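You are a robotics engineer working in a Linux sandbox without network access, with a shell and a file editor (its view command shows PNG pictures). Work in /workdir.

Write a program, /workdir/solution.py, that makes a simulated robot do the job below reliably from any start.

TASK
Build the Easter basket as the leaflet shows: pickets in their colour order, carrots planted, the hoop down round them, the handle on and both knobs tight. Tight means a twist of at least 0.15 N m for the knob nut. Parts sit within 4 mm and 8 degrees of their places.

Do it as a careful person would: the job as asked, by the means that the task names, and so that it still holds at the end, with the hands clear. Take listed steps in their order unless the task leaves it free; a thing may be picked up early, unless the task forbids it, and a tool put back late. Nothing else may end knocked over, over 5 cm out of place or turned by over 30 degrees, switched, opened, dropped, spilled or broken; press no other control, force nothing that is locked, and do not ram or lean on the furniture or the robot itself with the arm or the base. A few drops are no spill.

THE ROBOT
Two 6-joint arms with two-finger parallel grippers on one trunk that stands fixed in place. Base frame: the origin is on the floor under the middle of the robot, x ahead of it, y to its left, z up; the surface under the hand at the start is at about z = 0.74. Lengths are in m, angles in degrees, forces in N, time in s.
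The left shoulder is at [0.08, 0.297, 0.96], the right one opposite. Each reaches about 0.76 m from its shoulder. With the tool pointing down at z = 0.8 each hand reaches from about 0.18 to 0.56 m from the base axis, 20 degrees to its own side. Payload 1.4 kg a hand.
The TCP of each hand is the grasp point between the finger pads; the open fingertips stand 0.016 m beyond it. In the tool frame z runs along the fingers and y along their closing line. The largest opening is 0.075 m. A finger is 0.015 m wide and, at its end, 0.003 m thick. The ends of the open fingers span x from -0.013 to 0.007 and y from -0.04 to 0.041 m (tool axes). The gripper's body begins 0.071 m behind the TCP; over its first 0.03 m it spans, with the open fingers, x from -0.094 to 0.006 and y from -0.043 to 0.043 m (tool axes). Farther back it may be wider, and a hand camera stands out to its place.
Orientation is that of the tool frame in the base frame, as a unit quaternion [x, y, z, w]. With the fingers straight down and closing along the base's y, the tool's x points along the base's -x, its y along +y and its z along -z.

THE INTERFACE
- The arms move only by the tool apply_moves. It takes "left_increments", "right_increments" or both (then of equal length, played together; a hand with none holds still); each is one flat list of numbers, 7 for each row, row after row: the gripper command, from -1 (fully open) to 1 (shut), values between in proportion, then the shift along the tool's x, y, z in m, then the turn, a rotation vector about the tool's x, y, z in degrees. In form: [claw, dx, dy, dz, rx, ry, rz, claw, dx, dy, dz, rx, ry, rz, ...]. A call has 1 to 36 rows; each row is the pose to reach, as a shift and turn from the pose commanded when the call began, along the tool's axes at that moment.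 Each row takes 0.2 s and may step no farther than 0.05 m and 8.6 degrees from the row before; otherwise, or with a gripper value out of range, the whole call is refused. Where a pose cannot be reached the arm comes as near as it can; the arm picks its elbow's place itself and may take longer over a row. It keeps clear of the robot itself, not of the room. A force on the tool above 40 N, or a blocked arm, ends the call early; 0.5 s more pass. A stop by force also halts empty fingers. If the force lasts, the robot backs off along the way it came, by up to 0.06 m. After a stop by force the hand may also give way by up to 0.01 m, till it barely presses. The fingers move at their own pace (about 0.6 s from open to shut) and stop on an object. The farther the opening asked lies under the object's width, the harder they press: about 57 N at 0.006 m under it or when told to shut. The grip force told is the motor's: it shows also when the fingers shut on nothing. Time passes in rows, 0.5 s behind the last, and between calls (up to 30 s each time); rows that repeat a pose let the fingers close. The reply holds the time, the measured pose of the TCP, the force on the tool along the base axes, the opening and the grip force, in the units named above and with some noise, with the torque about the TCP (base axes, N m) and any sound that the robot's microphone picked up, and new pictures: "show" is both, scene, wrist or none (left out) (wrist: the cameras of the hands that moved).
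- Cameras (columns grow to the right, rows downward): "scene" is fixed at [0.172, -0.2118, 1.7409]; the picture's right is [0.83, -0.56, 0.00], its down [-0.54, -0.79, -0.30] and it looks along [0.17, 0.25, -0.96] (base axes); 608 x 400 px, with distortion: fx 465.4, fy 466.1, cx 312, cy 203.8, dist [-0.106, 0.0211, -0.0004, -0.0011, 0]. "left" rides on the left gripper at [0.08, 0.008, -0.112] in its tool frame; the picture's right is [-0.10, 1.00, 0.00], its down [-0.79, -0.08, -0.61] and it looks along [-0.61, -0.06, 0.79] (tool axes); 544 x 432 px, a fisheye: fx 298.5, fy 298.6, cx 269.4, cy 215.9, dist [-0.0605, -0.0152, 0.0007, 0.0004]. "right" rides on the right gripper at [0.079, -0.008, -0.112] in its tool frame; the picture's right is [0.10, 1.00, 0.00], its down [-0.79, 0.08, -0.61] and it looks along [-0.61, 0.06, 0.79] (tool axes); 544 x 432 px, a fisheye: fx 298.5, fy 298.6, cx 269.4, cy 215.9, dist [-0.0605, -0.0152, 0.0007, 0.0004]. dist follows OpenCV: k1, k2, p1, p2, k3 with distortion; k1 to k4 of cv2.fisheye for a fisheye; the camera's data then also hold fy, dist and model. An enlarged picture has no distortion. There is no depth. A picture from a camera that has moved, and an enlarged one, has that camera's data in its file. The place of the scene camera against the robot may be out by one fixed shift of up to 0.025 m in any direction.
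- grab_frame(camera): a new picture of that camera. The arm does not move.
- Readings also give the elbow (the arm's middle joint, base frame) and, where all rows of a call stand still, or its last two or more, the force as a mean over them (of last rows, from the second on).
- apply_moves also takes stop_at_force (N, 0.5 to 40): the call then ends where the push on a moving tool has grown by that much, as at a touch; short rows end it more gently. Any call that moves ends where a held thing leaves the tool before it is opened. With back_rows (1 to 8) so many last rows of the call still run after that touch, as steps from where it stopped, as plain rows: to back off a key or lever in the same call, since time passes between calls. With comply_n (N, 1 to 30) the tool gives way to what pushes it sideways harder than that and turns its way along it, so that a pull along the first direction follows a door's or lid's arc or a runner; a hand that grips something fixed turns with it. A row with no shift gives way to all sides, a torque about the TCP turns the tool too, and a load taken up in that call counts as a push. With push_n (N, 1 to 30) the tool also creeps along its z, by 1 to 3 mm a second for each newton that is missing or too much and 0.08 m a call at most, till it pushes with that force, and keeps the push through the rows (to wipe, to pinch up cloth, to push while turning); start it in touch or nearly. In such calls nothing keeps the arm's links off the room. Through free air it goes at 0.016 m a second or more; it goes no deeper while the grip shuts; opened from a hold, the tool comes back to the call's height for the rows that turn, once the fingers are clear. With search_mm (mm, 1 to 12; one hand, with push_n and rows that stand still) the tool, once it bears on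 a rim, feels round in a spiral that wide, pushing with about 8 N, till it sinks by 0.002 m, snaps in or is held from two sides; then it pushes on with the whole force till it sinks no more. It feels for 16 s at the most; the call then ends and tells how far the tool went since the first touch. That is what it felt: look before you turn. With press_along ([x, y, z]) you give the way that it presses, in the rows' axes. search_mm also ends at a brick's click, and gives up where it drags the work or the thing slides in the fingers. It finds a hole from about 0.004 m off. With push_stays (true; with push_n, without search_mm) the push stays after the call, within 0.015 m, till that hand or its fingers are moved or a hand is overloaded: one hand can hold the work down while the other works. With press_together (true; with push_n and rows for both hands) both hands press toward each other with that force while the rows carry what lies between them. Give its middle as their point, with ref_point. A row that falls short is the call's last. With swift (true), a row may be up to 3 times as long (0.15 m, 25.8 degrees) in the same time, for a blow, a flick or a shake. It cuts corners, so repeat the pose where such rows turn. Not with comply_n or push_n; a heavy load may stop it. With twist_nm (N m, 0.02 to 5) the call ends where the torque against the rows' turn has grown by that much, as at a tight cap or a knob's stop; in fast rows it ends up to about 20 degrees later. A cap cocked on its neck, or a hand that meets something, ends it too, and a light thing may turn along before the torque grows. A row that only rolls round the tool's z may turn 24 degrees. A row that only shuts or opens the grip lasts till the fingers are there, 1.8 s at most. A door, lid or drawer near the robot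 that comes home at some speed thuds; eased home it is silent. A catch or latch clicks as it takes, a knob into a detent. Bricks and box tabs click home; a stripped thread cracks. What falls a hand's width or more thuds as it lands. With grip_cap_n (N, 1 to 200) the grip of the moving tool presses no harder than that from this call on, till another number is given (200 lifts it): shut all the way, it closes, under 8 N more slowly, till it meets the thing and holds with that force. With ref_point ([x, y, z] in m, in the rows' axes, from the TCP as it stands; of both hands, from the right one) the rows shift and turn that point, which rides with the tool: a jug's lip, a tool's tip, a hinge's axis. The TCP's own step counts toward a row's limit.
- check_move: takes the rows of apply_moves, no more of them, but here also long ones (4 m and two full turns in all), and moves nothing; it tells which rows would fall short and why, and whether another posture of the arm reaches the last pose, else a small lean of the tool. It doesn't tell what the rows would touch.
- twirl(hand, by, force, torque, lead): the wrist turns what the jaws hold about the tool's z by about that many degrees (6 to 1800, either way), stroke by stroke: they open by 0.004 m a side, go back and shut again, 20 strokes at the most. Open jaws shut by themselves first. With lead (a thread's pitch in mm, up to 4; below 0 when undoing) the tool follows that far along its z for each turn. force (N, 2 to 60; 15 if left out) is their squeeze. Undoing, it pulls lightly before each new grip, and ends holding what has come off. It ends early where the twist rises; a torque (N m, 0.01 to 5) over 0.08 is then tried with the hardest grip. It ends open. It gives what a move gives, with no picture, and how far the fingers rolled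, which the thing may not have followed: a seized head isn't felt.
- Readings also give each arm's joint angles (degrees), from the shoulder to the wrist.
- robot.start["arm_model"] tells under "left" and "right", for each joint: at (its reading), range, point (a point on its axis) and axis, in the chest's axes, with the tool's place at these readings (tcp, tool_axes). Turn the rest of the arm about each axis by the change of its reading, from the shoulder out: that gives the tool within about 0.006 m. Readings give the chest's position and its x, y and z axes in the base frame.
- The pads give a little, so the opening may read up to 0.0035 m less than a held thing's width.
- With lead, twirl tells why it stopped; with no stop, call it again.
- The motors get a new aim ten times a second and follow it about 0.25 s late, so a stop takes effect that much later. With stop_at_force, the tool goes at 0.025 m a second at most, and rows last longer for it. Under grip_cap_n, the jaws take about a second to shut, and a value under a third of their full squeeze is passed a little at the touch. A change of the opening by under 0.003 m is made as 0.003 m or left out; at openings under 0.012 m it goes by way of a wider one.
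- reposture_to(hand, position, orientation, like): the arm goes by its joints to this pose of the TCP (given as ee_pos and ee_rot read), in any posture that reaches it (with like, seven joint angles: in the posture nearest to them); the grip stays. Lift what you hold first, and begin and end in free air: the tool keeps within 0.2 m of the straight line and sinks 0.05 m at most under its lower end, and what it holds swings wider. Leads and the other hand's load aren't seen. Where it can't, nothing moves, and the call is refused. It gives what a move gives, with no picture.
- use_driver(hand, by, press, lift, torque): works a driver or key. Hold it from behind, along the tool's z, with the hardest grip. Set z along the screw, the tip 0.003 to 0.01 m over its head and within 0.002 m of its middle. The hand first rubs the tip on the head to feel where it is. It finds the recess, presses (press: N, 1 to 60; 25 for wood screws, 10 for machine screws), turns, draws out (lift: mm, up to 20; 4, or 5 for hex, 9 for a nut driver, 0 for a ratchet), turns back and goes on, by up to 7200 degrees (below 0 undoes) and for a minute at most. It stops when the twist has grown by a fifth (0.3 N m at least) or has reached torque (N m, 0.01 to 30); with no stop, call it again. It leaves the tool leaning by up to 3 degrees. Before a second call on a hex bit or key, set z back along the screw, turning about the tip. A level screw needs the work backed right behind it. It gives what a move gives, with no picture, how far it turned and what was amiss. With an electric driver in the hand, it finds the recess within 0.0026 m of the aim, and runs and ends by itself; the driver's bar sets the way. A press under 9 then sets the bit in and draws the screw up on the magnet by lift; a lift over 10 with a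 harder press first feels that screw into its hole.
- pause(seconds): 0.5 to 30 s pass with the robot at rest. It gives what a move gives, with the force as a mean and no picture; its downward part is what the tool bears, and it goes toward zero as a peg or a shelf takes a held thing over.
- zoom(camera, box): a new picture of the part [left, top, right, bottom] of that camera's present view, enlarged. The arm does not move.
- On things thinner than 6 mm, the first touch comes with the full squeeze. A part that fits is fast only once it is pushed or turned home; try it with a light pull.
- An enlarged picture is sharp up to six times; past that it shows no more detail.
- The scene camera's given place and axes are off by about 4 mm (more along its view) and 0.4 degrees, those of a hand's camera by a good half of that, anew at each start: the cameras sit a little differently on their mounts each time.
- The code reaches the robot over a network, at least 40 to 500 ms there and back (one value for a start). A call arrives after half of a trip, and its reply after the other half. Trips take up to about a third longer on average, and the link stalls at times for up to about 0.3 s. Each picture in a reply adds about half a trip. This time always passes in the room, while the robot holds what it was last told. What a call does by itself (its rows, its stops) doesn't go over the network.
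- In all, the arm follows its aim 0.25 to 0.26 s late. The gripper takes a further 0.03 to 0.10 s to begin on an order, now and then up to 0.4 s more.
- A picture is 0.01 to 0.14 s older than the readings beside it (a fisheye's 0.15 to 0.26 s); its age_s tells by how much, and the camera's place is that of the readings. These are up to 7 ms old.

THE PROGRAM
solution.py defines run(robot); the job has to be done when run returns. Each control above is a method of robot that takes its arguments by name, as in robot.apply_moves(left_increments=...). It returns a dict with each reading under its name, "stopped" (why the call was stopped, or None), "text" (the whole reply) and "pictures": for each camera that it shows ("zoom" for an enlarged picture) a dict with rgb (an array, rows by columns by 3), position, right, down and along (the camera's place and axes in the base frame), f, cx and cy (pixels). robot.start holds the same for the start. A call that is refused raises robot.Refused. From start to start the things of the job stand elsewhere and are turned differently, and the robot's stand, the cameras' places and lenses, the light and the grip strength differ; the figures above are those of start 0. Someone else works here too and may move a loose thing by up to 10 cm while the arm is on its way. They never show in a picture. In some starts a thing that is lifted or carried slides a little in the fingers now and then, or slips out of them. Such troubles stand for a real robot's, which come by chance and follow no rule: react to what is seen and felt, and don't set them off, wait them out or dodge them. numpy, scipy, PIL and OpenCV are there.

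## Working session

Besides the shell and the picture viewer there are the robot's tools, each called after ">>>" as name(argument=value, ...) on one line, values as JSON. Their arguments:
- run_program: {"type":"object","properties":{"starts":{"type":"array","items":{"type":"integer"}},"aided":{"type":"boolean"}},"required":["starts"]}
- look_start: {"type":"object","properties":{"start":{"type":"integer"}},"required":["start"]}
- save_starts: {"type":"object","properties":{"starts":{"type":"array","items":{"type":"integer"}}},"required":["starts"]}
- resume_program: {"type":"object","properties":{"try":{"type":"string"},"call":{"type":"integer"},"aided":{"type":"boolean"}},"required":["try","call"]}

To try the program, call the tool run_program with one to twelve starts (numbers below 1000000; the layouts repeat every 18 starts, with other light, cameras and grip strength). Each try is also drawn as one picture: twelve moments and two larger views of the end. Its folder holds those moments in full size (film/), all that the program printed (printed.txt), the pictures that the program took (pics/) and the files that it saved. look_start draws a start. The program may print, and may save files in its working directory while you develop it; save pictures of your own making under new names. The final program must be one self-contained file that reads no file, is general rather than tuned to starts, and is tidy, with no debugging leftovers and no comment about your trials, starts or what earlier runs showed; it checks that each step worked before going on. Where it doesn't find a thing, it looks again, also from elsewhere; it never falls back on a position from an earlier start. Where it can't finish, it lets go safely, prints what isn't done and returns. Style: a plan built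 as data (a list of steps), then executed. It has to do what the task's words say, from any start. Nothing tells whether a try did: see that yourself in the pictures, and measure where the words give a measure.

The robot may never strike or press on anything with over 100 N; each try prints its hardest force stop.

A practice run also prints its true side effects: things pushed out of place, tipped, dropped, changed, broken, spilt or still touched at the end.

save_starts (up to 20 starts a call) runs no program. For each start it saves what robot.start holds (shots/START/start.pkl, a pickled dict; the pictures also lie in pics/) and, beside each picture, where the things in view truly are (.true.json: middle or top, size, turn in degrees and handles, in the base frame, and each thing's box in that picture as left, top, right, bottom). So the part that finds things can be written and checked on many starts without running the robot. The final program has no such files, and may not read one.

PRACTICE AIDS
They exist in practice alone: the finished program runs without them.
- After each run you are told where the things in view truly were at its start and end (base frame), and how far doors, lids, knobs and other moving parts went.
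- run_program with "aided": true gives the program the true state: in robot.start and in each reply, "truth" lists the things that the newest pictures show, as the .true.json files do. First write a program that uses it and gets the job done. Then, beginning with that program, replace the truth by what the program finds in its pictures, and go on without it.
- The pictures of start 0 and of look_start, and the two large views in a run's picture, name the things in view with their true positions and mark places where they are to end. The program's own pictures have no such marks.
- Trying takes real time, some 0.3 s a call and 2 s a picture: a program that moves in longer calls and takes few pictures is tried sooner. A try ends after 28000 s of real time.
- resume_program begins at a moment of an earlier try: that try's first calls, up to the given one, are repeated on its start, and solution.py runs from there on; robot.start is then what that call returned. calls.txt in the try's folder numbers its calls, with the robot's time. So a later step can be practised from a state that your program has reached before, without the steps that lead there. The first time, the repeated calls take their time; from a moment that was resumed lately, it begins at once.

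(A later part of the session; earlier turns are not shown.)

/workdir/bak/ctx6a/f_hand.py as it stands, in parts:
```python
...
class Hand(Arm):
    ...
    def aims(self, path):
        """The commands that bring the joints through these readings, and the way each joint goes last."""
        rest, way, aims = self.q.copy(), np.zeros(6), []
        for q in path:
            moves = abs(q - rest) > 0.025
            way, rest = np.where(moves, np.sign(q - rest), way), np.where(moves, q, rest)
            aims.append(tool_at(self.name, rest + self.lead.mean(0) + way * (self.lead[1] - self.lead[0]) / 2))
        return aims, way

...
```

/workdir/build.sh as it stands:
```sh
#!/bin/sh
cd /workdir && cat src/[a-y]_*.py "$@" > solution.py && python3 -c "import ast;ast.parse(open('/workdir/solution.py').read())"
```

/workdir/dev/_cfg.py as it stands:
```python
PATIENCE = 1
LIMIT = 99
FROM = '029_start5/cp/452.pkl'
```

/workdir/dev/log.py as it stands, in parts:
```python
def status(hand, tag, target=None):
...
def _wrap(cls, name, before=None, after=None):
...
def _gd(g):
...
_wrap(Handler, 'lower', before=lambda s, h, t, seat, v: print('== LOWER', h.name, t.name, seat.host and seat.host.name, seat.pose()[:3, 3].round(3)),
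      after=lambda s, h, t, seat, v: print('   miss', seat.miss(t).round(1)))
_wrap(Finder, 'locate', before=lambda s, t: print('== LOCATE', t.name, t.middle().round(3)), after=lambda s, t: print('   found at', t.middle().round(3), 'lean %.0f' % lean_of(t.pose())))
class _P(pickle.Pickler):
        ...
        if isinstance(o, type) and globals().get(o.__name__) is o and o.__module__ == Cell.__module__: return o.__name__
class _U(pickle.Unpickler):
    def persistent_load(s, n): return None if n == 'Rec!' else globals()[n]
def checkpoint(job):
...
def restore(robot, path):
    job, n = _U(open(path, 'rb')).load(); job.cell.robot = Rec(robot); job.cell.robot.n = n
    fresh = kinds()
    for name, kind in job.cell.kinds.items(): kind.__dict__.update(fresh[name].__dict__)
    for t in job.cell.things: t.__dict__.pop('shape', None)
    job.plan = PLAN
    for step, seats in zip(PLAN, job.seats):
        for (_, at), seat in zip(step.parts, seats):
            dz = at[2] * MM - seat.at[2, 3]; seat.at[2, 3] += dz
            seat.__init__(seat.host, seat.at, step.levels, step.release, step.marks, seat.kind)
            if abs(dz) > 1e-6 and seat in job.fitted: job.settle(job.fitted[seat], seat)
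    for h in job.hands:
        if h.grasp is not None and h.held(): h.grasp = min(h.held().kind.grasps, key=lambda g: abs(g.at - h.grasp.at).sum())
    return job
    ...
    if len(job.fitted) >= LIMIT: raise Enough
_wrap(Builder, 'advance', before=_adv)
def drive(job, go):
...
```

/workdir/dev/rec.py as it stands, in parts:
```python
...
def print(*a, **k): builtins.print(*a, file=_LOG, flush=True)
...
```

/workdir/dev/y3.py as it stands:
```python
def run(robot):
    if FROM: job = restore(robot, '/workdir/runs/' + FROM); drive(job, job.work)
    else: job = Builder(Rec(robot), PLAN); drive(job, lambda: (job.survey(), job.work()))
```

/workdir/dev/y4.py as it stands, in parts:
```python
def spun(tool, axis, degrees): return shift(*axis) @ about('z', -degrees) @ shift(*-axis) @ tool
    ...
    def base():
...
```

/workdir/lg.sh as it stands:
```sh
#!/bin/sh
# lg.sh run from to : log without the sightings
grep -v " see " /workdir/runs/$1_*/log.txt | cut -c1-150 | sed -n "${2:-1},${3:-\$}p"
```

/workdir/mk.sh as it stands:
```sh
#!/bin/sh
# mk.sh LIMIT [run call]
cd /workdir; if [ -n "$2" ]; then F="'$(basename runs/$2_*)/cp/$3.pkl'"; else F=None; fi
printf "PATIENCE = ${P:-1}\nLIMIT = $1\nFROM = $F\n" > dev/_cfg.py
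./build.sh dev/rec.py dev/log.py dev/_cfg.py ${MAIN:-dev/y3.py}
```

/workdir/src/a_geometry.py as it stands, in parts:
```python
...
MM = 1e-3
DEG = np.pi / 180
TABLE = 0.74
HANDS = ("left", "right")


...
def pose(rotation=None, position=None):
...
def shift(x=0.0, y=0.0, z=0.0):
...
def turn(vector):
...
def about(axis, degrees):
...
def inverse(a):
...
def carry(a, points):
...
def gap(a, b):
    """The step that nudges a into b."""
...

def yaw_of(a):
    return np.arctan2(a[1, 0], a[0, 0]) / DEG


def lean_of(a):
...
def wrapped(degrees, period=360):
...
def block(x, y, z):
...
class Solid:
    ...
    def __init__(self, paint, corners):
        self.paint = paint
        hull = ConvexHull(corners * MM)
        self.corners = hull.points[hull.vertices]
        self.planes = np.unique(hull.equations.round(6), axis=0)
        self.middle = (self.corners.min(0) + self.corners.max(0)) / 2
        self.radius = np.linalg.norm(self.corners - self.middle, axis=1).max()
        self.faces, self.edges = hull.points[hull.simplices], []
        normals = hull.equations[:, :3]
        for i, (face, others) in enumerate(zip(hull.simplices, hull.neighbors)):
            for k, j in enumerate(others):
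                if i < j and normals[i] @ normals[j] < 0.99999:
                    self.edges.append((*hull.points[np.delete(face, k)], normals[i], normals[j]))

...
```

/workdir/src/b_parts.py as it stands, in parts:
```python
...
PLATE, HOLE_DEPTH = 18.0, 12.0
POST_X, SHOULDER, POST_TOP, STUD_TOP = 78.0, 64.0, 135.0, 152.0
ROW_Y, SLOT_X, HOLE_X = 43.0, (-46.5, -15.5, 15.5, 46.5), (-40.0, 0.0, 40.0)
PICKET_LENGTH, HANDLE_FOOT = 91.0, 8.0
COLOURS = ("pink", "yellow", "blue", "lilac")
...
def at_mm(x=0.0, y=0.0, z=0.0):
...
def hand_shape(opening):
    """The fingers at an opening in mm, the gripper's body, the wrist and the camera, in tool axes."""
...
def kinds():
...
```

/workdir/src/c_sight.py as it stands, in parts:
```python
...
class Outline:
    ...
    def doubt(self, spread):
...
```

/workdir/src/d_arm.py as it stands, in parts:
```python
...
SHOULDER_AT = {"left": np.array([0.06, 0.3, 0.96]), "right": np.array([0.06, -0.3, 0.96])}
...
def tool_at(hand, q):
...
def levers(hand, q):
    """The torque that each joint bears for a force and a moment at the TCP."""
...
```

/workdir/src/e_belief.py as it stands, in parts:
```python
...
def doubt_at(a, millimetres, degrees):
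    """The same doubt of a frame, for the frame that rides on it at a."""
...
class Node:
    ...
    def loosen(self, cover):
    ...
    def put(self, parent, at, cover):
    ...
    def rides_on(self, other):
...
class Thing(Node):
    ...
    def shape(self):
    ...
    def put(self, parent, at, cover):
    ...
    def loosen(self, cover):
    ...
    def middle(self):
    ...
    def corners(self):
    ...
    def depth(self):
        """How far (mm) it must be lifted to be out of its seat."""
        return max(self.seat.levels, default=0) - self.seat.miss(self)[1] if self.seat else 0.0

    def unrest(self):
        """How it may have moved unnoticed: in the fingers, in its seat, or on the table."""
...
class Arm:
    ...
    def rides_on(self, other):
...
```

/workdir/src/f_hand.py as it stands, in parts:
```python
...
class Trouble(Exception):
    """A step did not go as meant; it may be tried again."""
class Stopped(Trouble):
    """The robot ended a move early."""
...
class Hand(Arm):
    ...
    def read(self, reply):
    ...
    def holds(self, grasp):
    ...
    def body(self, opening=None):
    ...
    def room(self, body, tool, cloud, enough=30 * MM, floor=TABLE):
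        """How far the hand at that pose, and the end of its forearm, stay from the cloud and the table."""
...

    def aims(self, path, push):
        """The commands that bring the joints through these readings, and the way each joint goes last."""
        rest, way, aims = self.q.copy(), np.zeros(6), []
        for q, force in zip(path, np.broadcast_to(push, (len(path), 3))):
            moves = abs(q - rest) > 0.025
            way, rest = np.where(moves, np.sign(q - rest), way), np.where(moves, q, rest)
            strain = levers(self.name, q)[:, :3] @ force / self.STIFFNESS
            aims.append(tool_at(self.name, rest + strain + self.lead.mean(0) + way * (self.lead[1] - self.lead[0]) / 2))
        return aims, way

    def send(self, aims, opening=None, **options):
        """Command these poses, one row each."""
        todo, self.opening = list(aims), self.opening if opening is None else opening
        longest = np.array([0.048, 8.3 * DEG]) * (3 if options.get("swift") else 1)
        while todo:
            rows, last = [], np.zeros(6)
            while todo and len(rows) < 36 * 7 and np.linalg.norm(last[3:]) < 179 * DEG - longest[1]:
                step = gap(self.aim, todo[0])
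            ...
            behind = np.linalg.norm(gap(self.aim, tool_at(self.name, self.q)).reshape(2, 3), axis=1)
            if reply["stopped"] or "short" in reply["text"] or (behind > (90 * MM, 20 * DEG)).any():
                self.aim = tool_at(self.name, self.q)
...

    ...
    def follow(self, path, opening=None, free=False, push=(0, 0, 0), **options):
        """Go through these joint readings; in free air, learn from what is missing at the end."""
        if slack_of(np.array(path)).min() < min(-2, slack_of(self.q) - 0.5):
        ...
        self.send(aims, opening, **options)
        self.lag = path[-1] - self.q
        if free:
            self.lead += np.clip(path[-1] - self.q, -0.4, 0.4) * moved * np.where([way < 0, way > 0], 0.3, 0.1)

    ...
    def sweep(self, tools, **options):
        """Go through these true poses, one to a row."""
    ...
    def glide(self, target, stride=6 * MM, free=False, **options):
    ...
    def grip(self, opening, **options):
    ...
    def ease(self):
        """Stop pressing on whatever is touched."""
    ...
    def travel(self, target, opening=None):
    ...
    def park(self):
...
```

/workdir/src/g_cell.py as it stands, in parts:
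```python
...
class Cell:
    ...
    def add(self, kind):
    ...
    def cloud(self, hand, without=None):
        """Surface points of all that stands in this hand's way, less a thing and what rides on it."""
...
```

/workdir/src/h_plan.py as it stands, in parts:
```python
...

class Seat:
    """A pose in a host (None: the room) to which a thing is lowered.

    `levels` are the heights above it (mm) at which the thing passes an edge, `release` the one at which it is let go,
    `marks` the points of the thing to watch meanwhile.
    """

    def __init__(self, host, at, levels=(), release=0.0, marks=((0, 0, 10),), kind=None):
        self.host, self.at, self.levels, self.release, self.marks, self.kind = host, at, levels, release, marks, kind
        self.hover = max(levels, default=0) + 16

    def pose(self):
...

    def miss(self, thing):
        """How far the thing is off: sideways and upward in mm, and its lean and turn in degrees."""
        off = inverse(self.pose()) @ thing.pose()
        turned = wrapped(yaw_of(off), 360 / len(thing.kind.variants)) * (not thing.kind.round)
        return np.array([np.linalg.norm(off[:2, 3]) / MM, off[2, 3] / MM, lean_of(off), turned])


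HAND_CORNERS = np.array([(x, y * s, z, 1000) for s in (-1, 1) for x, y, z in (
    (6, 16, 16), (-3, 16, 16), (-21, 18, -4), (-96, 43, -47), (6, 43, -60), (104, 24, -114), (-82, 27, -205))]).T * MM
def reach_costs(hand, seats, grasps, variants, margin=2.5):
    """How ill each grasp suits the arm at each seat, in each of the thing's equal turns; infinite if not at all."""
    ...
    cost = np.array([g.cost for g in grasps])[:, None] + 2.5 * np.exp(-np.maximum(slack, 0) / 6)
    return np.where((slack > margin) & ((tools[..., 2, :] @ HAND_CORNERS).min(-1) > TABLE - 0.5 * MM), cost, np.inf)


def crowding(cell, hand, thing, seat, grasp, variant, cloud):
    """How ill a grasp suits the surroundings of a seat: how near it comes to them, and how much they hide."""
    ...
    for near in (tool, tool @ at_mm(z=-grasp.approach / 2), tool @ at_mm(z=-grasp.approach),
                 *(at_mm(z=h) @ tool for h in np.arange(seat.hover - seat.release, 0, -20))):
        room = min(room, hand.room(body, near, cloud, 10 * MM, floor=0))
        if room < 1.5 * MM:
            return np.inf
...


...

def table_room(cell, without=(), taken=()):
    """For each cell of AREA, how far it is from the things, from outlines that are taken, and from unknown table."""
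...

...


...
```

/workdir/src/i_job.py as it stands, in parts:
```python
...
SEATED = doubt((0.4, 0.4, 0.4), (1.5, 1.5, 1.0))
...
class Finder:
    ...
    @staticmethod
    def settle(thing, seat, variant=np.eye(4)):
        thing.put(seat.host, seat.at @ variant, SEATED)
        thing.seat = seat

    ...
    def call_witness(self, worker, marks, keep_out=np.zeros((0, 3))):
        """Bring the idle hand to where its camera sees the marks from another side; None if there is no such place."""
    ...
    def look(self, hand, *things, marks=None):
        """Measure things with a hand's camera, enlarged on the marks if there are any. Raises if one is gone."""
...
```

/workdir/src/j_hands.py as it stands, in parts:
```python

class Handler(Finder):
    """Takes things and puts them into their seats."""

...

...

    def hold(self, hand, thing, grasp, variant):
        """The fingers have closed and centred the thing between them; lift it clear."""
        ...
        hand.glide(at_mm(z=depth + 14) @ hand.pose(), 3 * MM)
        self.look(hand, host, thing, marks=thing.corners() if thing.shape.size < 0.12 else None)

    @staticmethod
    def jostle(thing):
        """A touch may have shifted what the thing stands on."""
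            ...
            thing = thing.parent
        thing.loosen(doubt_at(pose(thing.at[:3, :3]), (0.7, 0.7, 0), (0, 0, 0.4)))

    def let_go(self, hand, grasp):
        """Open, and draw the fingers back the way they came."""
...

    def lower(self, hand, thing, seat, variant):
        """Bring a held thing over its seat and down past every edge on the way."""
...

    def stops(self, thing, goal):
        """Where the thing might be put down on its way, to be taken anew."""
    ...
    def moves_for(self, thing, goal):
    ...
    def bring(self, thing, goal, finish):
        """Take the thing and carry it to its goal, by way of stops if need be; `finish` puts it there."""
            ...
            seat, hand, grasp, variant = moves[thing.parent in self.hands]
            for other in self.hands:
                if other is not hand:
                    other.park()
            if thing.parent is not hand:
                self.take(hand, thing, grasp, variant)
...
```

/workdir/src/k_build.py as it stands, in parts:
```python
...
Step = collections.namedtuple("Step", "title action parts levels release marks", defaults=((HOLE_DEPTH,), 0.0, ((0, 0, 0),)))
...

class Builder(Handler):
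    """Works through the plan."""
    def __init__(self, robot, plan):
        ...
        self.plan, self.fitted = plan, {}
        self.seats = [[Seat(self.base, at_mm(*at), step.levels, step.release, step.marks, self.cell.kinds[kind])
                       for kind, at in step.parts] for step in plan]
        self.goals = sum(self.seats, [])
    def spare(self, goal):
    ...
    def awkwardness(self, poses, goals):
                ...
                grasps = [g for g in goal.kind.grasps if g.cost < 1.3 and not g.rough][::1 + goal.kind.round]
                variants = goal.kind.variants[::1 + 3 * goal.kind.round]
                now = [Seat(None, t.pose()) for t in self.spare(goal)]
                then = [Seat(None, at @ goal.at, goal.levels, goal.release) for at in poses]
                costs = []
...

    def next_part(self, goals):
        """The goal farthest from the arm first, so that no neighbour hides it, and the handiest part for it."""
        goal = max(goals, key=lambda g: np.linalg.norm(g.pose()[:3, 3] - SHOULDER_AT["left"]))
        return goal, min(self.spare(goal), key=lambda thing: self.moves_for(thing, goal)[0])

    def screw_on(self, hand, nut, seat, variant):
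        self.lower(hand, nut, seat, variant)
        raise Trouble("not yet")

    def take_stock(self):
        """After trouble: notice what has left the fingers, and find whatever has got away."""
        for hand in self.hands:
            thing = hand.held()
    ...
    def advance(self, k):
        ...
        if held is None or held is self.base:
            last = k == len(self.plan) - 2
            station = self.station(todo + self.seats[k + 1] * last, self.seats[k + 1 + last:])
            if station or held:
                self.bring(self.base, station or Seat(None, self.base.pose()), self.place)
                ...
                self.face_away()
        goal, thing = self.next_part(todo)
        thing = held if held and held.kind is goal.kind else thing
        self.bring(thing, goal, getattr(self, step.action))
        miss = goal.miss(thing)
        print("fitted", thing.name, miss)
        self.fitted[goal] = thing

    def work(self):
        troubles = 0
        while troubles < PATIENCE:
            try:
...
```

```bash
cd /workdir && python3 - <<'EOF'
import sys; sys.path.insert(0,'dev'); from ed import sub
sub('f', '''        self.lag = path[-1] - self.q
''', '''        if abs(path[-1] - self.q).max() > 8:
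            self.ease()
            raise Stopped(f"the {self.name} arm is held back")
''')
sub('f', '''(behind > (90 * MM, 20 * DEG)).any()''', '''(behind > (70 * MM, 15 * DEG)).any()''')
sub('f', '''        for q, force in zip(path, np.broadcast_to(push, (len(path), 3))):
''', '''        for q in path:
''')
sub('f', '''[:, :3] @ force / self.STIFFNESS''', '''[:, :3] @ push / self.STIFFNESS''')
sub('f', '''"""Go through these joint readings; in free air, learn from what is missing at the end."""''',
 '''"""Go through these joint readings, pushing with a force; in free air, learn from what is missing at the end."""''')
sub('h', '''    `marks` the points of the thing to watch meanwhile.
    """

    def __init__(self, host, at, levels=(), release=0.0, marks=((0, 0, 10),), kind=None):
        self.host, self.at, self.levels, self.release, self.marks, self.kind = host, at, levels, release, marks, kind
        self.hover = max(levels, default=0) + 16
''', '''    `marks` the points of the thing that must meet their holes or posts, `watched` whether the other hand looks on,
    and `spin` the degrees by which the thing is then turned clockwise.
    """

    def __init__(self, host, at, levels=(), release=0.0, marks=((0, 0, 0),), watched=False, spin=0, kind=None):
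        self.host, self.at, self.levels, self.release = host, at, levels, release
        self.marks, self.watched, self.spin, self.kind = np.array(marks, float), watched, spin, kind
        self.hover = max(levels, default=0) + 16
''')
sub('h', '''        """How far the thing is off: sideways and upward in mm, and its lean and turn in degrees."""
        off = inverse(self.pose()) @ thing.pose()
        turned = wrapped(yaw_of(off), 360 / len(thing.kind.variants)) * (not thing.kind.round)
        return np.array([np.linalg.norm(off[:2, 3]) / MM, off[2, 3] / MM, lean_of(off), turned])
''', '''        """How far the thing is off, in mm and degrees."""
        off = inverse(self.pose()) @ thing.pose()
        turned = wrapped(yaw_of(off), 360 / len(thing.kind.variants)) * (not thing.kind.round)
        return Miss(*off[:3, 3] / MM, lean_of(off), turned)

    def has(self, thing):
        miss = self.miss(thing)
        return thing.seat is self and np.linalg.norm(miss[:3]) < 3.5 and np.hypot(miss.lean, miss.turn) < 7.5

    def next_aim(self, blocked):
        """The offset (x, y, turn) at which the thing will likeliest go in, given those at which it did not."""
        def near(a, b):
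            d = (a[:, None] - b)[..., None]
            x, y, _ = self.marks.T * DEG
            return np.hypot(d[..., 0, :] - d[..., 2, :] * y, d[..., 1, :] + d[..., 2, :] * x).max(-1) < 0.6

        if not blocked:
            return np.zeros(3)
        offsets = np.random.default_rng(0).normal(size=(900, 3)) * (1, 1, 0.4 * (len(self.marks) > 1))
        offsets *= 0.6 + 0.04 * len(blocked)
        return offsets[np.argmax(near(offsets, offsets) @ 0.25 ** near(offsets, np.array(blocked)).sum(1))]
''')
sub('h', '''class Seat:
''', '''Miss = collections.namedtuple("Miss", "x y height lean turn")


class Seat:
''')
sub('h', '''    return np.where((slack > margin) & ((tools[..., 2, :] @ HAND_CORNERS).min(-1) > TABLE - 0.5 * MM), cost, np.inf)
''', '''    cost = np.where((slack > margin) & ((tools[..., 2, :] @ HAND_CORNERS).min(-1) > TABLE - 0.5 * MM), cost, np.inf)
    for k, seat in enumerate(seats):
        if seat.spin:
            cost[k] = np.max([np.roll(cost[k], n, -1) for n in range(seat.spin * len(variants) // 360 + 1)], 0)
    return cost
''')
sub('h', '''                 *(at_mm(z=h) @ tool for h in np.arange(seat.hover - seat.release, 0, -20))):
''', '''                 *(at_mm(z=h) @ tool for h in np.arange(seat.hover - seat.release, 0, -20)),
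                 *(place @ about("z", -a) @ variant @ grasp.at for a in range(seat.spin, 0, -15))):
''')
sub('h', '''def table_room(''', '''def plan_strokes(cell, nut, goal):
    """The best way to screw a nut down: the hand, the grasp, the variant to begin in, and the degrees of a stroke."""
    hands, grasps, variants, best = list(cell.hands.values()), nut.kind.grasps, nut.kind.variants, (np.inf, None)
    clouds = [cell.cloud(hand, nut) for hand in hands]
    for spin in (165, 135, 105, 75, 45):
        seat = Seat(goal.host, goal.at, spin=spin)
        costs = np.array([reach_costs(hand, [seat], grasps, variants)[0] for hand in hands]) + 700 / spin
        for h, g, v in zip(*np.unravel_index(np.argsort(costs, None)[:80], costs.shape)):
            if costs[h, g, v] < best[0]:
                cost = costs[h, g, v] + crowding(cell, hands[h], nut, seat, grasps[g], variants[v], clouds[h])
                best = min(best, (cost, (hands[h], grasps[g], variants[v], spin)), key=lambda option: option[0])
    if best[1] is None:
        raise Trouble("no way to turn the knob nut")
    return best[1]


def table_room(''')
sub('e', "self.seat.miss(self)[1]", "self.seat.miss(self).height")
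sub('i', '''    def settle(thing, seat, variant=np.eye(4)):
        thing.put(seat.host, seat.at @ variant, SEATED)''', '''    def settle(thing, seat, offset=np.eye(4)):
        thing.put(seat.host, seat.at @ offset, SEATED)''')

s = open('src/j_hands.py').read()
a, b = s.index('    TRIES = '), s.index('    def hold(')
s = s[:a] + '''    def approach(self, hand, thing, grasp, variant):
        """Bring the open fingers round a thing, looking on the way."""
        def tool(back):
            return thing.pose() @ variant @ grasp.at @ at_mm(z=-back)

        for other in self.hands:
            if other is not hand:
                other.park()
        hand.travel(tool(grasp.approach), grasp.open)
        self.look(hand, thing.parent, thing)
        if np.linalg.norm(gap(tool(0), hand.pose())[:2]) > 3 * MM:
            hand.glide(tool(grasp.approach), free=True)
            self.look(hand, thing.parent, thing)
        hand.glide(tool(18), 4 * MM, free=True)
        self.look_closely(hand, thing.parent, thing)
        hand.glide(tool(0), 4 * MM)

    def look_closely(self, hand, host, thing):
        self.look(hand, host, thing, marks=thing.corners() if thing.shape.size < 0.12 else None)

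    def pinch(self, hand, thing, grasp, variant):
        self.look_closely(hand, thing.parent, thing)
        tool = thing.pose() @ variant @ grasp.at
        if np.linalg.norm(gap(tool, hand.pose())[:3] * (1, 1, 0.6)) > 1.2 * MM:
            hand.glide(tool, 2 * MM)
        hand.grip(grasp.shut)
        if not hand.holds(grasp):
            raise Trouble(f"the fingers missed the {thing.name}")

    def take(self, hand, thing, grasp, variant):
        try:
            self.approach(hand, thing, grasp, variant)
            self.pinch(hand, thing, grasp, variant)
        except Trouble:
            self.withdraw(hand, grasp)
            raise
        self.hold(hand, thing, grasp, variant)

''' + s[b:]
s = s.replace("        self.look(hand, host, thing, marks=thing.corners() if thing.shape.size < 0.12 else None)\n\n    @staticmethod", "        self.look_closely(hand, host, thing)\n\n    @staticmethod")
s = s.replace('''    def jostle(thing):''', '''    def jostle(thing, millimetres=0.7):''').replace("(0.7, 0.7, 0), (0, 0, 0.4)))", "(millimetres, millimetres, 0), (0, 0, 0.6 * millimetres)))")
a, b = s.index('    def lower('), s.index('    def stops(')
s = s[:a] + '''    def withdraw(self, hand, grasp):
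        """Let go, if the fingers are round anything at all."""
        if hand.room(hand.body(), hand.pose(), self.cell.cloud(hand)) < 12 * MM or hand.opening < grasp.open:
            self.let_go(hand, grasp)

    def lower(self, hand, thing, seat, variant):
        """Bring a held thing over its seat and down past every edge on the way."""
        def tool(height, aim=(0, 0, 0)):
            return at_mm(z=height) @ seat.pose() @ at_mm(*aim[:2]) @ about("z", aim[2]) @ variant @ inverse(thing.at)

        def marks(level):
            return carry(at_mm(z=level) @ seat.pose(), (seat.marks[:, None] + block((-25, 25), (-25, 25), (-12, 25))).reshape(-1, 3) * MM)

        def watch(level):
            for onlooker in filter(None, (witness, hand)):
                self.look(onlooker, seat.host, thing, marks=marks(level))

        def other_hand():
            skin = hand_shape(round(hand.width)).skin
            keep_out = [carry(tool(0) if not seat.spin else spun(tool(0), seat.pose()[:3, 3], a), skin) for a in range(0, seat.spin + 1, 30)]
            return self.call_witness(hand, carry(at_mm(z=seat.levels[-1]) @ seat.pose(), seat.marks * MM), np.vstack(keep_out))

        hand.travel(tool(seat.hover))
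        self.look(hand, seat.host, thing)
        witness = other_hand() if seat.watched else None
        for level in seat.levels:
            blocked, drift = [], np.zeros(3)
            while len(blocked) < 21:
                aim, anew = seat.next_aim(blocked), len(blocked) % 3 == 0 or len(blocked) == 1
                hand.glide(tool(level + (13 if anew else 6), aim - drift), 3 * MM)
                if len(blocked) == 3 and not seat.watched:
                    witness = other_hand()
                if anew:
                    watch(level)
                hand.glide(tool(level - 8, aim - drift), 4 * MM)
                self.jostle(seat.host)
                if seat.spin:
                    watch(level)
                miss = seat.miss(thing)
                if miss.height < max(level - 3.5, seat.release + 1.5):
                    break
                blocked.append(np.array([miss.x, miss.y, miss.turn]))
                drift += np.clip(blocked[-1] - aim, -1, 1) * (0.4, 0.4, 0.4 * (len(seat.marks) > 1))
                thing.loosen(thing.unrest() / 100)
            else:
                hand.glide(tool(seat.hover), 3 * MM)
                raise Trouble(f"the {thing.name} does not go down")
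        if not seat.spin:
            hand.glide(tool(seat.release - 3 * (seat.release == 0)), 2 * MM)
        if seat.miss(thing).height > seat.release + 4:
            hand.glide(tool(seat.hover), 3 * MM)
            raise Trouble(f"the {thing.name} stops short of its seat")

    def place(self, hand, thing, seat, variant):
        self.lower(hand, thing, seat, variant)
        if seat.host:
            self.settle(thing, seat, variant)
        else:
            thing.put(None, seat.at @ variant, doubt_at(pose((seat.at @ variant)[:3, :3]), (3, 3, 0.2), (0.05, 0.05, 2)))
        self.let_go(hand, hand.grasp)
        self.look(hand, seat.host, thing)

    def screw_on(self, hand, nut, seat, variant):
        """Set a nut on its stud and give it a first turn."""
        self.lower(hand, nut, seat, variant)
        self.settle(nut, seat, at_mm(z=seat.release))
        try:
            self.stroke(hand, nut, seat.spin)
        finally:
            self.let_go(hand, hand.grasp)

    def stroke(self, hand, nut, degrees):
        """Turn a gripped nut, pressing down so that the basket stays put. Returns the turn made and the twist felt."""
        start, done, twist = hand.pose(), 0.0, 0.0
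        axis = carry(start, carry(inverse(start), nut.middle()) * (1, 0, 1))
        while done < degrees and twist < TIGHT_READING:
            free = (nut.seat.miss(nut).height - 1.5) / PITCH * 360
            step = min(degrees - done, max(free, np.clip((TIGHT_READING + 0.03 - twist) / TWIST_PER_DEGREE, 5, 24)))
            angles = np.r_[np.linspace(done, done + step, int(step / 7) + 2)[1:], [done + step] * 2]
            hand.sweep([spun(start, axis, a) for a in angles], push=(0, 0, -PRESS))
            done, twist = done + step, hand.moment[2]
            nut.at = nut.at @ at_mm(z=-step / 360 * PITCH)
        nut.loosen(doubt((0, 0, 0.15), 0))
        self.jostle(nut, 2.5)
        return done, twist

    def tighten(self, nut, seat):
        """Screw a nut down stroke by stroke, till it resists with the twist that is asked for."""
        hand, grasp, variant, spin = plan_strokes(self.cell, nut, seat)
        try:
            self.approach(hand, nut, grasp, variant)
            for _ in range(int(9 * 360 / spin)):
                self.pinch(hand, nut, grasp, variant)
                done, twist = self.stroke(hand, nut, spin)
                if twist >= TIGHT_READING:
                    return
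                hand.ease()
                hand.grip(grasp.open)
                self.look_closely(hand, seat.host, nut)
                hand.sweep([nut.pose() @ about("z", -a) @ variant @ grasp.at for a in np.r_[np.arange(done - 15, 0, -15), 0, 0]], swift=True)
            raise Trouble("the knob nut does not get tight")
        finally:
            self.withdraw(hand, grasp)

''' + s[b:]
s = s.replace('''            for other in self.hands:
                if other is not hand:
                    other.park()
            if thing.parent is not hand:''', '''            if thing.parent is not hand:''')
s = s.replace('''class Handler(Finder):''', '''PRESS = 10.0
TIGHT_TWIST, JOINT_DRAG, TWIST_PER_DEGREE = 0.15, 0.1, 0.01
TIGHT_READING = 1.5 * TIGHT_TWIST + JOINT_DRAG


class Handler(Finder):''')
open('src/j_hands.py', 'w').write(s)
sub('a', '''def yaw_of(a):''', '''def spun(a, point, degrees):
    """The pose a, turned clockwise about the upright through a point."""
    return shift(*point) @ about("z", -degrees) @ shift(*-point) @ a


def yaw_of(a):''')
sub('b', 'PICKET_LENGTH, HANDLE_FOOT = 91.0, 8.0', 'PICKET_LENGTH, HANDLE_FOOT, PITCH = 91.0, 8.0, 1.0')

s = open('src/k_build.py').read()
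a, b = s.index('Step = '), s.index('class Builder')
s = s[:a] + '''Step = collections.namedtuple("Step", "title parts seat action finish", defaults=("place", None))
PATIENCE = 12
SUNK, INTO_HOLE = PLATE - HOLE_DEPTH, {"levels": [HOLE_DEPTH]}
OVER_POSTS = {"marks": [(-POST_X, 0, 0), (POST_X, 0, 0)], "watched": True}
NUT_SEAT = POST_TOP + HANDLE_FOOT

PLAN = [
    Step("far row of pickets", [(f"{c} picket", (x, ROW_Y, SUNK)) for c, x in zip(COLOURS[::-1], SLOT_X)], INTO_HOLE),
    Step("carrots", [("carrot", (x, 0, SUNK)) for x in HOLE_X], INTO_HOLE),
    Step("near row of pickets", [(f"{c} picket", (x, -ROW_Y, SUNK)) for c, x in zip(COLOURS, SLOT_X)], INTO_HOLE),
    Step("hoop", [("hoop", (0, 0, SHOULDER))], {"levels": [STUD_TOP - SHOULDER, POST_TOP - SHOULDER], "release": 27.0, **OVER_POSTS}),
    Step("handle", [("handle", (0, 0, POST_TOP))], {"levels": [STUD_TOP - POST_TOP], **OVER_POSTS}),
    Step("knobs", [("knob nut", (x, 0, NUT_SEAT)) for x in (-POST_X, POST_X)],
         {"levels": [STUD_TOP - NUT_SEAT], "release": 6.0, "watched": True, "spin": 75}, "screw_on", "tighten"),
]


''' + s[b:]
s = s.replace('''Seat(self.base, at_mm(*at), step.levels, step.release, step.marks, self.cell.kinds[kind])
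                       for kind, at in step.parts] for step in plan]''', '''Seat(self.base, at_mm(*at), kind=self.cell.kinds[kind], **step.seat) for kind, at in step.parts]
                      for step in plan]''')
s = s.replace('''                variants = goal.kind.variants[::1 + 3 * goal.kind.round]''', '''                variants = goal.kind.variants[::1 + 2 * goal.kind.round]''')
s = s.replace('''then = [Seat(None, at @ goal.at, goal.levels, goal.release) for at in poses]''', '''then = [Seat(None, at @ goal.at, goal.levels, goal.release, spin=2 * goal.spin) for at in poses]''')
a, b = s.index('    def next_part('), s.index('    def take_stock(')
s = s[:a] + '''    def next_part(self, goals):
        """The goal farthest from the arm first, so that no neighbour hides it, and the handiest part for it."""
        for goal in goals:
            for thing in self.spare(goal):
                if thing.seat is goal:
                    return goal, thing
        held = [hand.held() for hand in self.hands]
        goals = [goal for goal in goals if set(held) & set(self.spare(goal))] or goals
        goal = max(goals, key=lambda g: np.linalg.norm(g.pose()[:3, 3] - SHOULDER_AT["left"]))
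        return goal, min(self.spare(goal), key=lambda thing: -1 if thing in held else self.moves_for(thing, goal)[0])

''' + s[b:]
a, b = s.index('        goal, thing = self.next_part(todo)'), s.index('    def work(')
s = s[:a] + '''        goal, thing = self.next_part(todo)
        if not (step.finish and thing.seat is goal):
            self.bring(thing, goal, getattr(self, step.action))
        if step.finish:
            getattr(self, step.finish)(thing, goal)
        if not goal.has(thing):
            raise Trouble(f"the {thing.name} does not sit right")
        self.fitted[goal] = thing

''' + s[b:]
open('src/k_build.py', 'w').write(s)

sub('dev/log.py', '''        for (_, at), seat in zip(step.parts, seats):
            dz = at[2] * MM - seat.at[2, 3]; seat.at[2, 3] += dz
            seat.__init__(seat.host, seat.at, step.levels, step.release, step.marks, seat.kind)
            if abs(dz) > 1e-6 and seat in job.fitted: job.settle(job.fitted[seat], seat)
''', '''        for seat in seats: seat.__init__(seat.host, seat.at, kind=seat.kind, **step.seat)
    for seat in job.rack_slots + job.rack_holes: seat.__init__(seat.host, seat.at, seat.levels)
''')
sub('dev/log.py', "seat.miss(t).round(1)", "np.round(seat.miss(t), 1)")
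sub('dev/log.py', "_wrap(Finder, 'locate'", '''_wrap(Hand, 'sweep', after=lambda h, t, *a, **k: status(h, 'sweep %d' % len(t), t[-1]))
_wrap(Handler, 'stroke', after=lambda s, h, t, d: print('   stroke', d, 'h %.1f' % t.seat.miss(t).height, 'base', (s.base.pose()[:2, 3] / MM).round(1), '%.1f' % yaw_of(s.base.pose())))
_wrap(Handler, 'approach', before=lambda s, h, t, g, v: t.seat and t.seat.spin and print('== TIGHTEN', h.name, _gd(g)))
_na = Seat.next_aim
def _next_aim(s, blocked):
    a = _na(s, blocked)
    if blocked: print('   BLOCKED', len(blocked), blocked[-1].round(1), 'aim', a.round(1))
    return a
Seat.next_aim = _next_aim
_wrap(Finder, 'locate\'''')
sub('dev/log.py', "_wrap(Builder, 'advance', before=_adv)", "_wrap(Builder, 'advance', before=_adv, after=lambda j, k: print('FITTED', *[(t.name, np.round(g.miss(t), 1)) for g, t in list(j.fitted.items())[-1:]]))")
EOF
grep -n "miss(" src/*.py | grep "\[" ; ./mk.sh 99 023 257
```

```text
(no output)
```

>>> resume_program(try="023_start5", call=257)

```text
start 5: the program crashed; ended at 421 s after 0 calls; force stops 0; side effects: none; picture: runs/032_start5/film.png
truly, at the start (base frame, m): basket base middle [0.408, 0.045, 0.816], turned 169.0 degrees; pink picket middle [0.416, 0.228, 0.791], turned -91.0 degrees; yellow picket middle [0.371, 0.177, 0.791], turned -91.0 degrees; blue picket middle [0.328, 0.23, 0.791], turned -91.0 degrees; lilac picket middle [0.46, 0.228, 0.791], turned -91.0 degrees; lilac picket middle [0.415, 0.176, 0.791], turned -91.0 degrees; blue picket middle [0.372, 0.229, 0.791], turned -91.0 degrees; yellow picket middle [0.327, 0.178, 0.791], turned -91.0 degrees; pink picket middle [0.459, 0.176, 0.791], turned -91.0 degrees; felt carrot middle [0.256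, 0.259, 0.798], turned -92.0 degrees; felt carrot middle [0.254, 0.203, 0.798], turned -92.0 degrees; felt carrot middle [0.253, 0.147, 0.798], turned -92.0 degrees; basket hoop middle [0.458, -0.19, 0.747], turned 99.0 degrees; basket handle middle [0.216, -0.117, 0.757], turned 104.0 degrees; knob nut middle [0.272, 0.023, 0.752], turned -2.0 degrees; knob nut middle [0.349, -0.157, 0.752], turned -155.0 degrees
truly, at the end (base frame, m): basket base middle [0.408, 0.045, 0.816], turned 169.0 degrees; pink picket middle [0.355, 0.014, 0.791], turned -11.0 degrees; yellow picket middle [0.432, 0.084, 0.791], turned -11.0 degrees; blue picket middle [0.415, -0.001, 0.791], turned -11.0 degrees; lilac picket middle [0.445, -0.007, 0.791], turned -11.0 degrees; lilac picket middle [0.371, 0.096, 0.791], turned -12.0 degrees; blue picket middle [0.401, 0.09, 0.791], turned -11.0 degrees; yellow picket middle [0.385, 0.008, 0.791], turned -11.0 degrees; pink picket middle [0.462, 0.078, 0.791], turned -11.0 degrees; felt carrot middle [0.369, 0.052, 0.798], turned -176.0 degrees; felt carrot middle [0.408, 0.045, 0.798], turned 169.0 degrees; felt carrot middle [0.448, 0.038, 0.798], turned 4.0 degrees; basket hoop middle [0.458, -0.19, 0.747], turned 99.0 degrees; basket handle middle [0.216, -0.117, 0.757], turned 104.0 degrees; knob nut middle [0.272, 0.023, 0.752], turned -2.0 degrees; knob nut middle [0.349, -0.157, 0.752], turned -155.0 degrees
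Traceback (most recent call last):
  File "solution.py", line 2100, in run
    if FROM: job = restore(robot, '/workdir/runs/' + FROM); drive(job, job.work)
                   ~~~~~~~^^^^^^^^^^^^^^^^^^^^^^^^^^^^^^^^
  File "solution.py", line 2073, in restore
    job, n = _U(open(path, 'rb')).load(); job.cell.robot = Rec(robot); job.cell.robot.n = n
             ~~~~~~~~~~~~~~~~~~~~~~~~~^^
TypeError: Step.__new__() takes from 4 to 6 positional arguments but 7 were given
```

```bash
cd /workdir && python3 - <<'EOF'
import sys; sys.path.insert(0,'dev'); from ed import sub
sub('dev/log.py', "return None if n == 'Rec!' else globals()[n]", "return None if n == 'Rec!' else _Any if n == 'Step' else globals()[n]")
sub('dev/log.py', "class _U(", "class _Any:\n    def __new__(c, *a): return object.__new__(c)\nclass _U(")
EOF
./mk.sh 99 023 257
```

```text
(no output)
```

>>> resume_program(try="023_start5", call=257)

```text
start 5: the program ran to its end; ended at 542 s after 66 calls; force stops 0; side effects: none; picture: runs/033_start5/film.png
truly, at the start (base frame, m): basket base middle [0.408, 0.045, 0.816], turned 169.0 degrees; pink picket middle [0.416, 0.228, 0.791], turned -91.0 degrees; yellow picket middle [0.371, 0.177, 0.791], turned -91.0 degrees; blue picket middle [0.328, 0.23, 0.791], turned -91.0 degrees; lilac picket middle [0.46, 0.228, 0.791], turned -91.0 degrees; lilac picket middle [0.415, 0.176, 0.791], turned -91.0 degrees; blue picket middle [0.372, 0.229, 0.791], turned -91.0 degrees; yellow picket middle [0.327, 0.178, 0.791], turned -91.0 degrees; pink picket middle [0.459, 0.176, 0.791], turned -91.0 degrees; felt carrot middle [0.256, 0.259, 0.798], turned -92.0 degrees; felt carrot middle [0.254, 0.203, 0.798], turned -92.0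 degrees; felt carrot middle [0.253, 0.147, 0.798], turned -92.0 degrees; basket hoop middle [0.458, -0.19, 0.747], turned 99.0 degrees; basket handle middle [0.216, -0.117, 0.757], turned 104.0 degrees; knob nut middle [0.272, 0.023, 0.752], turned -2.0 degrees; knob nut middle [0.349, -0.157, 0.752], turned -155.0 degrees
truly, at the end (base frame, m): basket base middle [0.374, -0.012, 0.816], turned -105.0 degrees; pink picket middle [0.404, -0.068, 0.791], turned 75.0 degrees; yellow picket middle [0.337, 0.014, 0.791], turned 75.0 degrees; blue picket middle [0.418, -0.008, 0.791], turned 75.0 degrees; lilac picket middle [0.426, 0.022, 0.791], turned 75.0 degrees; lilac picket middle [0.32, -0.045, 0.791], turned 75.0 degrees; blue picket middle [0.329, -0.016, 0.791], turned 75.0 degrees; yellow picket middle [0.412, -0.039, 0.791], turned 75.0 degrees; pink picket middle [0.345, 0.044, 0.791], turned 75.0 degrees; felt carrot middle [0.361, -0.045, 0.797], turned -92.0 degrees; felt carrot middle [0.372, -0.007, 0.798], turned -106.0 degrees; felt carrot middle [0.385, 0.027, 0.798], turned 90.0 degrees; basket hoop middle [0.374, -0.013, 0.811], turned 75.0 degrees; basket handle middle [0.375, -0.012, 0.892], turned 75.0 degrees; knob nut middle [0.272, 0.023, 0.752], turned -2.0 degrees; knob nut middle [0.349, -0.157, 0.752], turned -155.0 degrees
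Traceback (most recent call last):
  File "solution.py", line 2093, in drive
    try: go()
         ~~^^
  File "solution.py", line 1972, in work
    self.advance(k)
    ~~~~~~~~~~~~^^^
  File "solution.py", line 2039, in new
    out = old(self, *a, **k)
  File "solution.py", line 1950, in advance
    station = self.station(todo + self.seats[k + 1] * last, self.seats[k + 1 + last:])
                                  ~~~~~~~~~~^^^^^^^
IndexError: list index out of range

fitted 13 calls 323 real 176 busy 164
```

```bash
cd /workdir; ./lg.sh 033 | sed 's/  */ /g' | cut -c1-130 | head -90
```

```text
CHECKPOINT 257 fitted 11 real 0
== TAKE right hoop tilt 10 [ 0.465 -0.196 0.739]
[258] t426 l travel [0.25 0.45 1. ] err [ 0.5 -0.9 -1.4 0.2 0.1 0.1] F [ 0.9 -0.2 -1.6] M [ 0.04 -0.02 0. ] w 19.1 0.0
[259] t431 r travel [ 0.514 -0.196 0.793] err [-0.1 -1.5 1.5 0.3 -0.1 0.4] F [-3.1 -1.6 1. ] M [-0.05 0.03 -0.03] w 18.3 0.1
[261] t433 r glide z36.6 err [-0.2 0.3 -0.1 0. -0. -0.2] F [-0.6 0.7 1.7] M [ 0.01 0.06 -0.04] w 18.3 0.0
[263] t436 r glide z18.8 err [-0.2 0.6 0.5 -0.4 0. 0. ] F [-0.5 -0.5 1.3] M [-0.01 0.03 0.02] w 18.3 0.1
[265] t437 r grip 0 F [ 0.2 -0.5 1.5] M [0.05 0.15 0.03] w 3.8 57.1
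[266] t439 r glide z31.8 err [ 0.8 0.5 -2.7 -0.1 0. -0. ] F [ 0.7 0.3 -1.2] M [ 0. -0.06 -0.01] w 3.8 56.9
== LOWER right hoop base [0.416 0.041 0.804]
[268] t446 r travel [ 0.405 -0.007 0.927] err [ 0.3 -1.1 -2.9 0.6 0.5 -0. ] F [3.9 2.4 0.7] M [-0.06 0.04 0.02] w 3.8 56.8
[270] t453 l travel [0.369 0.187 0.949] err [ 1. 1.1 1.2 -0.4 -0.2 0. ] F [2. 0.1 0.4] M [0.04 0.06 0.03] w 74.5 0.0
[271] t454 r glide z183.8 err [-1.1 -0.6 -2.9 0.4 0.3 0.1] F [-0.9 -1.6 -0.7] M [0. 0.02 0.06] w 3.8 57.0
[274] t457 r glide z163.0 err [ 0. 0.4 3.3 0.1 0.1 -0.1] F [3. 2.1 1.3] M [-0.02 0.04 0.03] w 3.8 57.2
[275] t458 r glide z167.0 err [ 0.2 0.4 -0.9 0.1 -0. -0.1] F [-0.3 -0.9 -1.9] M [0. 0.04 0.05] w 3.8 57.3
[278] t460 r glide z146.1 err [-0.1 -0.1 -1.4 -0.1 -0. 0.2] F [ 0.7 -0.1 1.7] M [-0.15 0.09 0.05] w 3.8 56.6
[279] t464 r glide z110.1 err [-1.1 0.3 0.2 -0. -0.1 -0. ] F [ 0.6 -0.8 1. ] M [-0.03 0.08 -0.01] w 3.8 56.7
 miss [-1.1 0. 27.2 0.1 0. ]
[281] t466 r grip 18 F [-1.3 -1.3 0.2] M [0.01 0.01 0.04] w 18.8 0.0
[282] t468 r glide z144.8 err [ 1.2 0.2 -1.3 0.1 0.2 -0.1] F [-0.3 -1.4 -1.7] M [0.05 0. 0.01] w 18.8 0.1
FITTED ('hoop', array([-0.9, -0.5, 0.3, 0.2, -0.2]))
CHECKPOINT 283 fitted 12 real 64
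== TAKE right base tilt 10 [0.416 0.04 0.741]
[284] t479 l travel [0.25 0.45 1. ] err [ 0.7 -0.3 -0.8 0.2 0. 0.3] F [-0.7 -2.5 -2.2] M [-0.02 -0.05 -0.06] w 74.5 0.0
[285] t483 r travel [0.33 0.05 0.922] err [ 1.5 -1.2 -2.7 0.2 0.2 0. ] F [3.7 4.6 0.5] M [-0.07 -0.01 -0.05] w 23.8 0.0
[287] t486 r glide z142.6 err [-0.1 -1.1 -0.1 0.3 0.3 0.1] F [-3. -2.5 1.1] M [-0.04 -0.05 -0.01] w 23.8 0.1
[289] t488 r glide z124.8 err [-0.2 0.2 0.4 0.1 -0. -0. ] F [-0.3 -0.7 1. ] M [-0.02 -0.01 0.01] w 23.8 0.2
[291] t489 r grip 0 F [-0.1 0.2 3.1] M [-0.01 -0.04 -0.05] w 9.6 56.3
[292] t491 r glide z138.6 err [-4.1 -3.3 -8. 0.1 1.4 0. ] F [-0.6 -0.9 -5.8] M [ 0.09 0.17 -0.01] w 9.6 56.8
== LOWER right base None [ 0.396 -0.004 0.74 ]
[294] t498 r travel [ 0.377 -0.081 0.88 ] err [-10.8 -6.4 -7.9 -3. 1.1 0.8] F [0.8 0.5 0.9] M [ 0.08 -0.17 0.01] w 9.6 56.7
[296] t501 r glide z120.9 err [-11.2 -11.4 5. -3.3 1. 1. ] F [-1.8 -1.5 7.4] M [ 0.22 -0.37 -0.01] w 9.9 56.7
 miss [-20.8 11.3 -2. 3.6 -0.3]
[298] t504 r grip 24 F [-0.2 0.1 0.1] M [-0.01 -0.02 -0.02] w 24.6 0.0
[299] t507 r glide z183.0 err [ 0.2 0.8 0.4 0.5 -0. 0. ] F [-0.3 -0.5 -1.3] M [ 0.02 -0.04 -0.04] w 24.6 0.1
== TAKE right handle tilt 30 [ 0.231 -0.116 0.741]
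[301] t512 r travel [ 0.236 -0.137 0.808] err [ 0.1 1.1 -1.4 -0.4 0.4 0.3] F [-0.9 -0.7 2.2] M [-0.01 0.05 0. ] w 31.6 0.0
[303] t514 r glide z67.9 err [-0.8 -0.5 0.5 0.2 0.1 -0.1] F [ 3.7 0.7 -2.1] M [ 0.1 -0.07 0.04] w 31.6 0.2
[305] t516 r glide z53.1 err [ 0.3 -0.8 -0.3 -0.2 0.1 -0. ] F [-0.1 -0.8 2.3] M [0.03 0.04 0.05] w 31.6 0.1
[307] t518 r glide z37.5 err [ 0.1 0.8 0.8 -0.2 -0.3 0. ] F [ 1.3 -0.7 1.1] M [0.02 0.06 0.03] w 31.6 0.1
[309] t519 r grip 0 F [-2.1 -0.8 2.4] M [ 0.08 0.04 -0.05] w 17.1 56.5
[310] t521 r glide z51.8 err [ 1.5 1.6 1.3 0.3 -0.2 -0.5] F [-0.2 1. -1.7] M [ 0. -0.04 0.01] w 17.1 56.9
== LOWER right handle base [ 0.39 -0.01 0.873]
[312] t527 r travel [ 0.389 -0.014 0.944] err [ 0.2 0.8 2.6 0.4 -0.4 0. ] F [2.3 0. 1.7] M [0.01 0.02 0.04] w 17.1 57.0
[314] t532 l travel [0.253 0.06 0.965] err [ 1. 0.6 1.3 0. -0. -0.2] F [ 1.1 -0.2 1.6] M [ 0.03 0.01 -0.01] w 74.5 0.2
[315] t533 r glide z201.0 err [-1.9 -1.1 -0.3 -0.2 0.2 -0.1] F [-0.8 -0.6 0.1] M [ 0.03 -0.03 0.01] w 17.1 56.8
[318] t536 r glide z180.1 err [-0.3 -0.6 -1. -0. 0. 0.2] F [0.3 0.3 1.1] M [-0.01 0.04 0.04] w 17.1 56.9
[319] t537 r glide z168.1 err [-0.1 -0.3 5.3 0. -0.1 -0.1] F [-0.9 -0.8 5.4] M [-0.01 0.04 -0.05] w 17.1 57.2
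 miss [-0.2 0. 2.4 0.2 0.1]
[321] t539 r grip 32 F [1.3 1.5 0.6] M [-0.04 0.05 0.02] w 32.2 0.0
[322] t542 r glide z204.4 err [-0.4 -0.1 1.5 0.2 -0. -0.3] F [ 0.6 1.1 -2.1] M [ 0.03 -0.06 -0.01] w 32.2 0.0
FITTED ('handle', array([ 0.4, -0.1, 0.7, 0.6, 0.3]))
CHECKPOINT 323 fitted 13 real 176
```

```bash
cd /workdir && python3 - <<'EOF'
import sys; sys.path.insert(0,'dev'); from ed import sub
sub('k', '''            last = k == len(self.plan) - 2
            station = self.station(todo + self.seats[k + 1] * last, self.seats[k + 1 + last:])
''', '''            upto = len(self.plan) if self.plan[k].title == "handle" else k + 1
            station = self.station(sum(self.seats[k:upto], []), self.seats[upto:])
''')
sub('a', '''        self.corners = hull.points[hull.vertices]
''', '''        self.corners, self.weight = hull.points[hull.vertices], hull.volume * WOOD
''')
sub('a', '''TABLE = 0.74
''', '''TABLE = 0.74
WOOD = 6000.0  # N per cubic metre
''')
sub('f', '''    def aims(self, path, push):''', '''    def burden(self):
        """The weight of what is held, and its moment arm times that weight in tool axes."""
        solids = [(solid.weight, carry(inverse(self.pose()) @ t.pose(), solid.middle))
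                  for t in self.cell.things if t.rides_on(self) for solid in t.shape.solids]
        return sum(weight for weight, _ in solids), sum((weight * at for weight, at in solids), np.zeros(3))

    def aims(self, path, push):''')
sub('f', '''        rest, way, aims = self.q.copy(), np.zeros(6), []
''', '''        rest, way, aims, (weight, arm) = self.q.copy(), np.zeros(6), [], self.burden()
''')
sub('f', '''            strain = levers(self.name, q)[:, :3] @ push / self.STIFFNESS
''', '''            load = np.r_[np.add(push, (0, 0, weight)), np.cross(tool_at(self.name, q)[:3, :3] @ arm, (0, 0, 1))]
            strain = levers(self.name, q) @ load / self.STIFFNESS
''')
EOF
./mk.sh 99 033 323
```

```text
(no output)
```

>>> resume_program(try="033_start5", call=323)

```text
start 5: the program ran to its end; ended at 662 s after 117 calls; force stops 0; side effects: basket nut is still touched; picture: runs/034_start5/film.png
truly, at the start (base frame, m): basket base middle [0.408, 0.045, 0.816], turned 169.0 degrees; pink picket middle [0.416, 0.228, 0.791], turned -91.0 degrees; yellow picket middle [0.371, 0.177, 0.791], turned -91.0 degrees; blue picket middle [0.328, 0.23, 0.791], turned -91.0 degrees; lilac picket middle [0.46, 0.228, 0.791], turned -91.0 degrees; lilac picket middle [0.415, 0.176, 0.791], turned -91.0 degrees; blue picket middle [0.372, 0.229, 0.791], turned -91.0 degrees; yellow picket middle [0.327, 0.178, 0.791], turned -91.0 degrees; pink picket middle [0.459, 0.176, 0.791], turned -91.0 degrees; felt carrot middle [0.256, 0.259, 0.798], turned -92.0 degrees; felt carrot middle [0.254, 0.203, 0.798], turned -92.0 degrees; felt carrot middle [0.253, 0.147, 0.798], turned -92.0 degrees; basket hoop middle [0.458, -0.19, 0.747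], turned 99.0 degrees; basket handle middle [0.216, -0.117, 0.757], turned 104.0 degrees; knob nut middle [0.272, 0.023, 0.752], turned -2.0 degrees; knob nut middle [0.349, -0.157, 0.752], turned -155.0 degrees
truly, at the end (base frame, m): basket base middle [0.357, -0.021, 0.816], turned -110.0 degrees; pink picket middle [0.379, -0.079, 0.791], turned 70.0 degrees; yellow picket middle [0.322, 0.009, 0.791], turned 70.0 degrees; blue picket middle [0.4, -0.02, 0.791], turned 70.0 degrees; lilac picket middle [0.411, 0.009, 0.791], turned 70.0 degrees; lilac picket middle [0.3, -0.049, 0.791], turned 70.0 degrees; blue picket middle [0.311, -0.02, 0.791], turned 70.0 degrees; yellow picket middle [0.392, -0.05, 0.791], turned 70.0 degrees; pink picket middle [0.332, 0.038, 0.791], turned 70.0 degrees; felt carrot middle [0.34, -0.052, 0.797], turned -99.0 degrees; felt carrot middle [0.355, -0.015, 0.798], turned -110.0 degrees; felt carrot middle [0.371, 0.017, 0.798], turned 85.0 degrees; basket hoop middle [0.357, -0.02, 0.811], turned 70.0 degrees; basket handle middle [0.357, -0.02, 0.892], turned 70.0 degrees; knob nut middle [0.272, 0.023, 0.752], turned -2.0 degrees; knob nut middle [0.332, -0.093, 0.916], turned -27.0 degrees
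fitted 13 calls 440 real 258 busy 243
```

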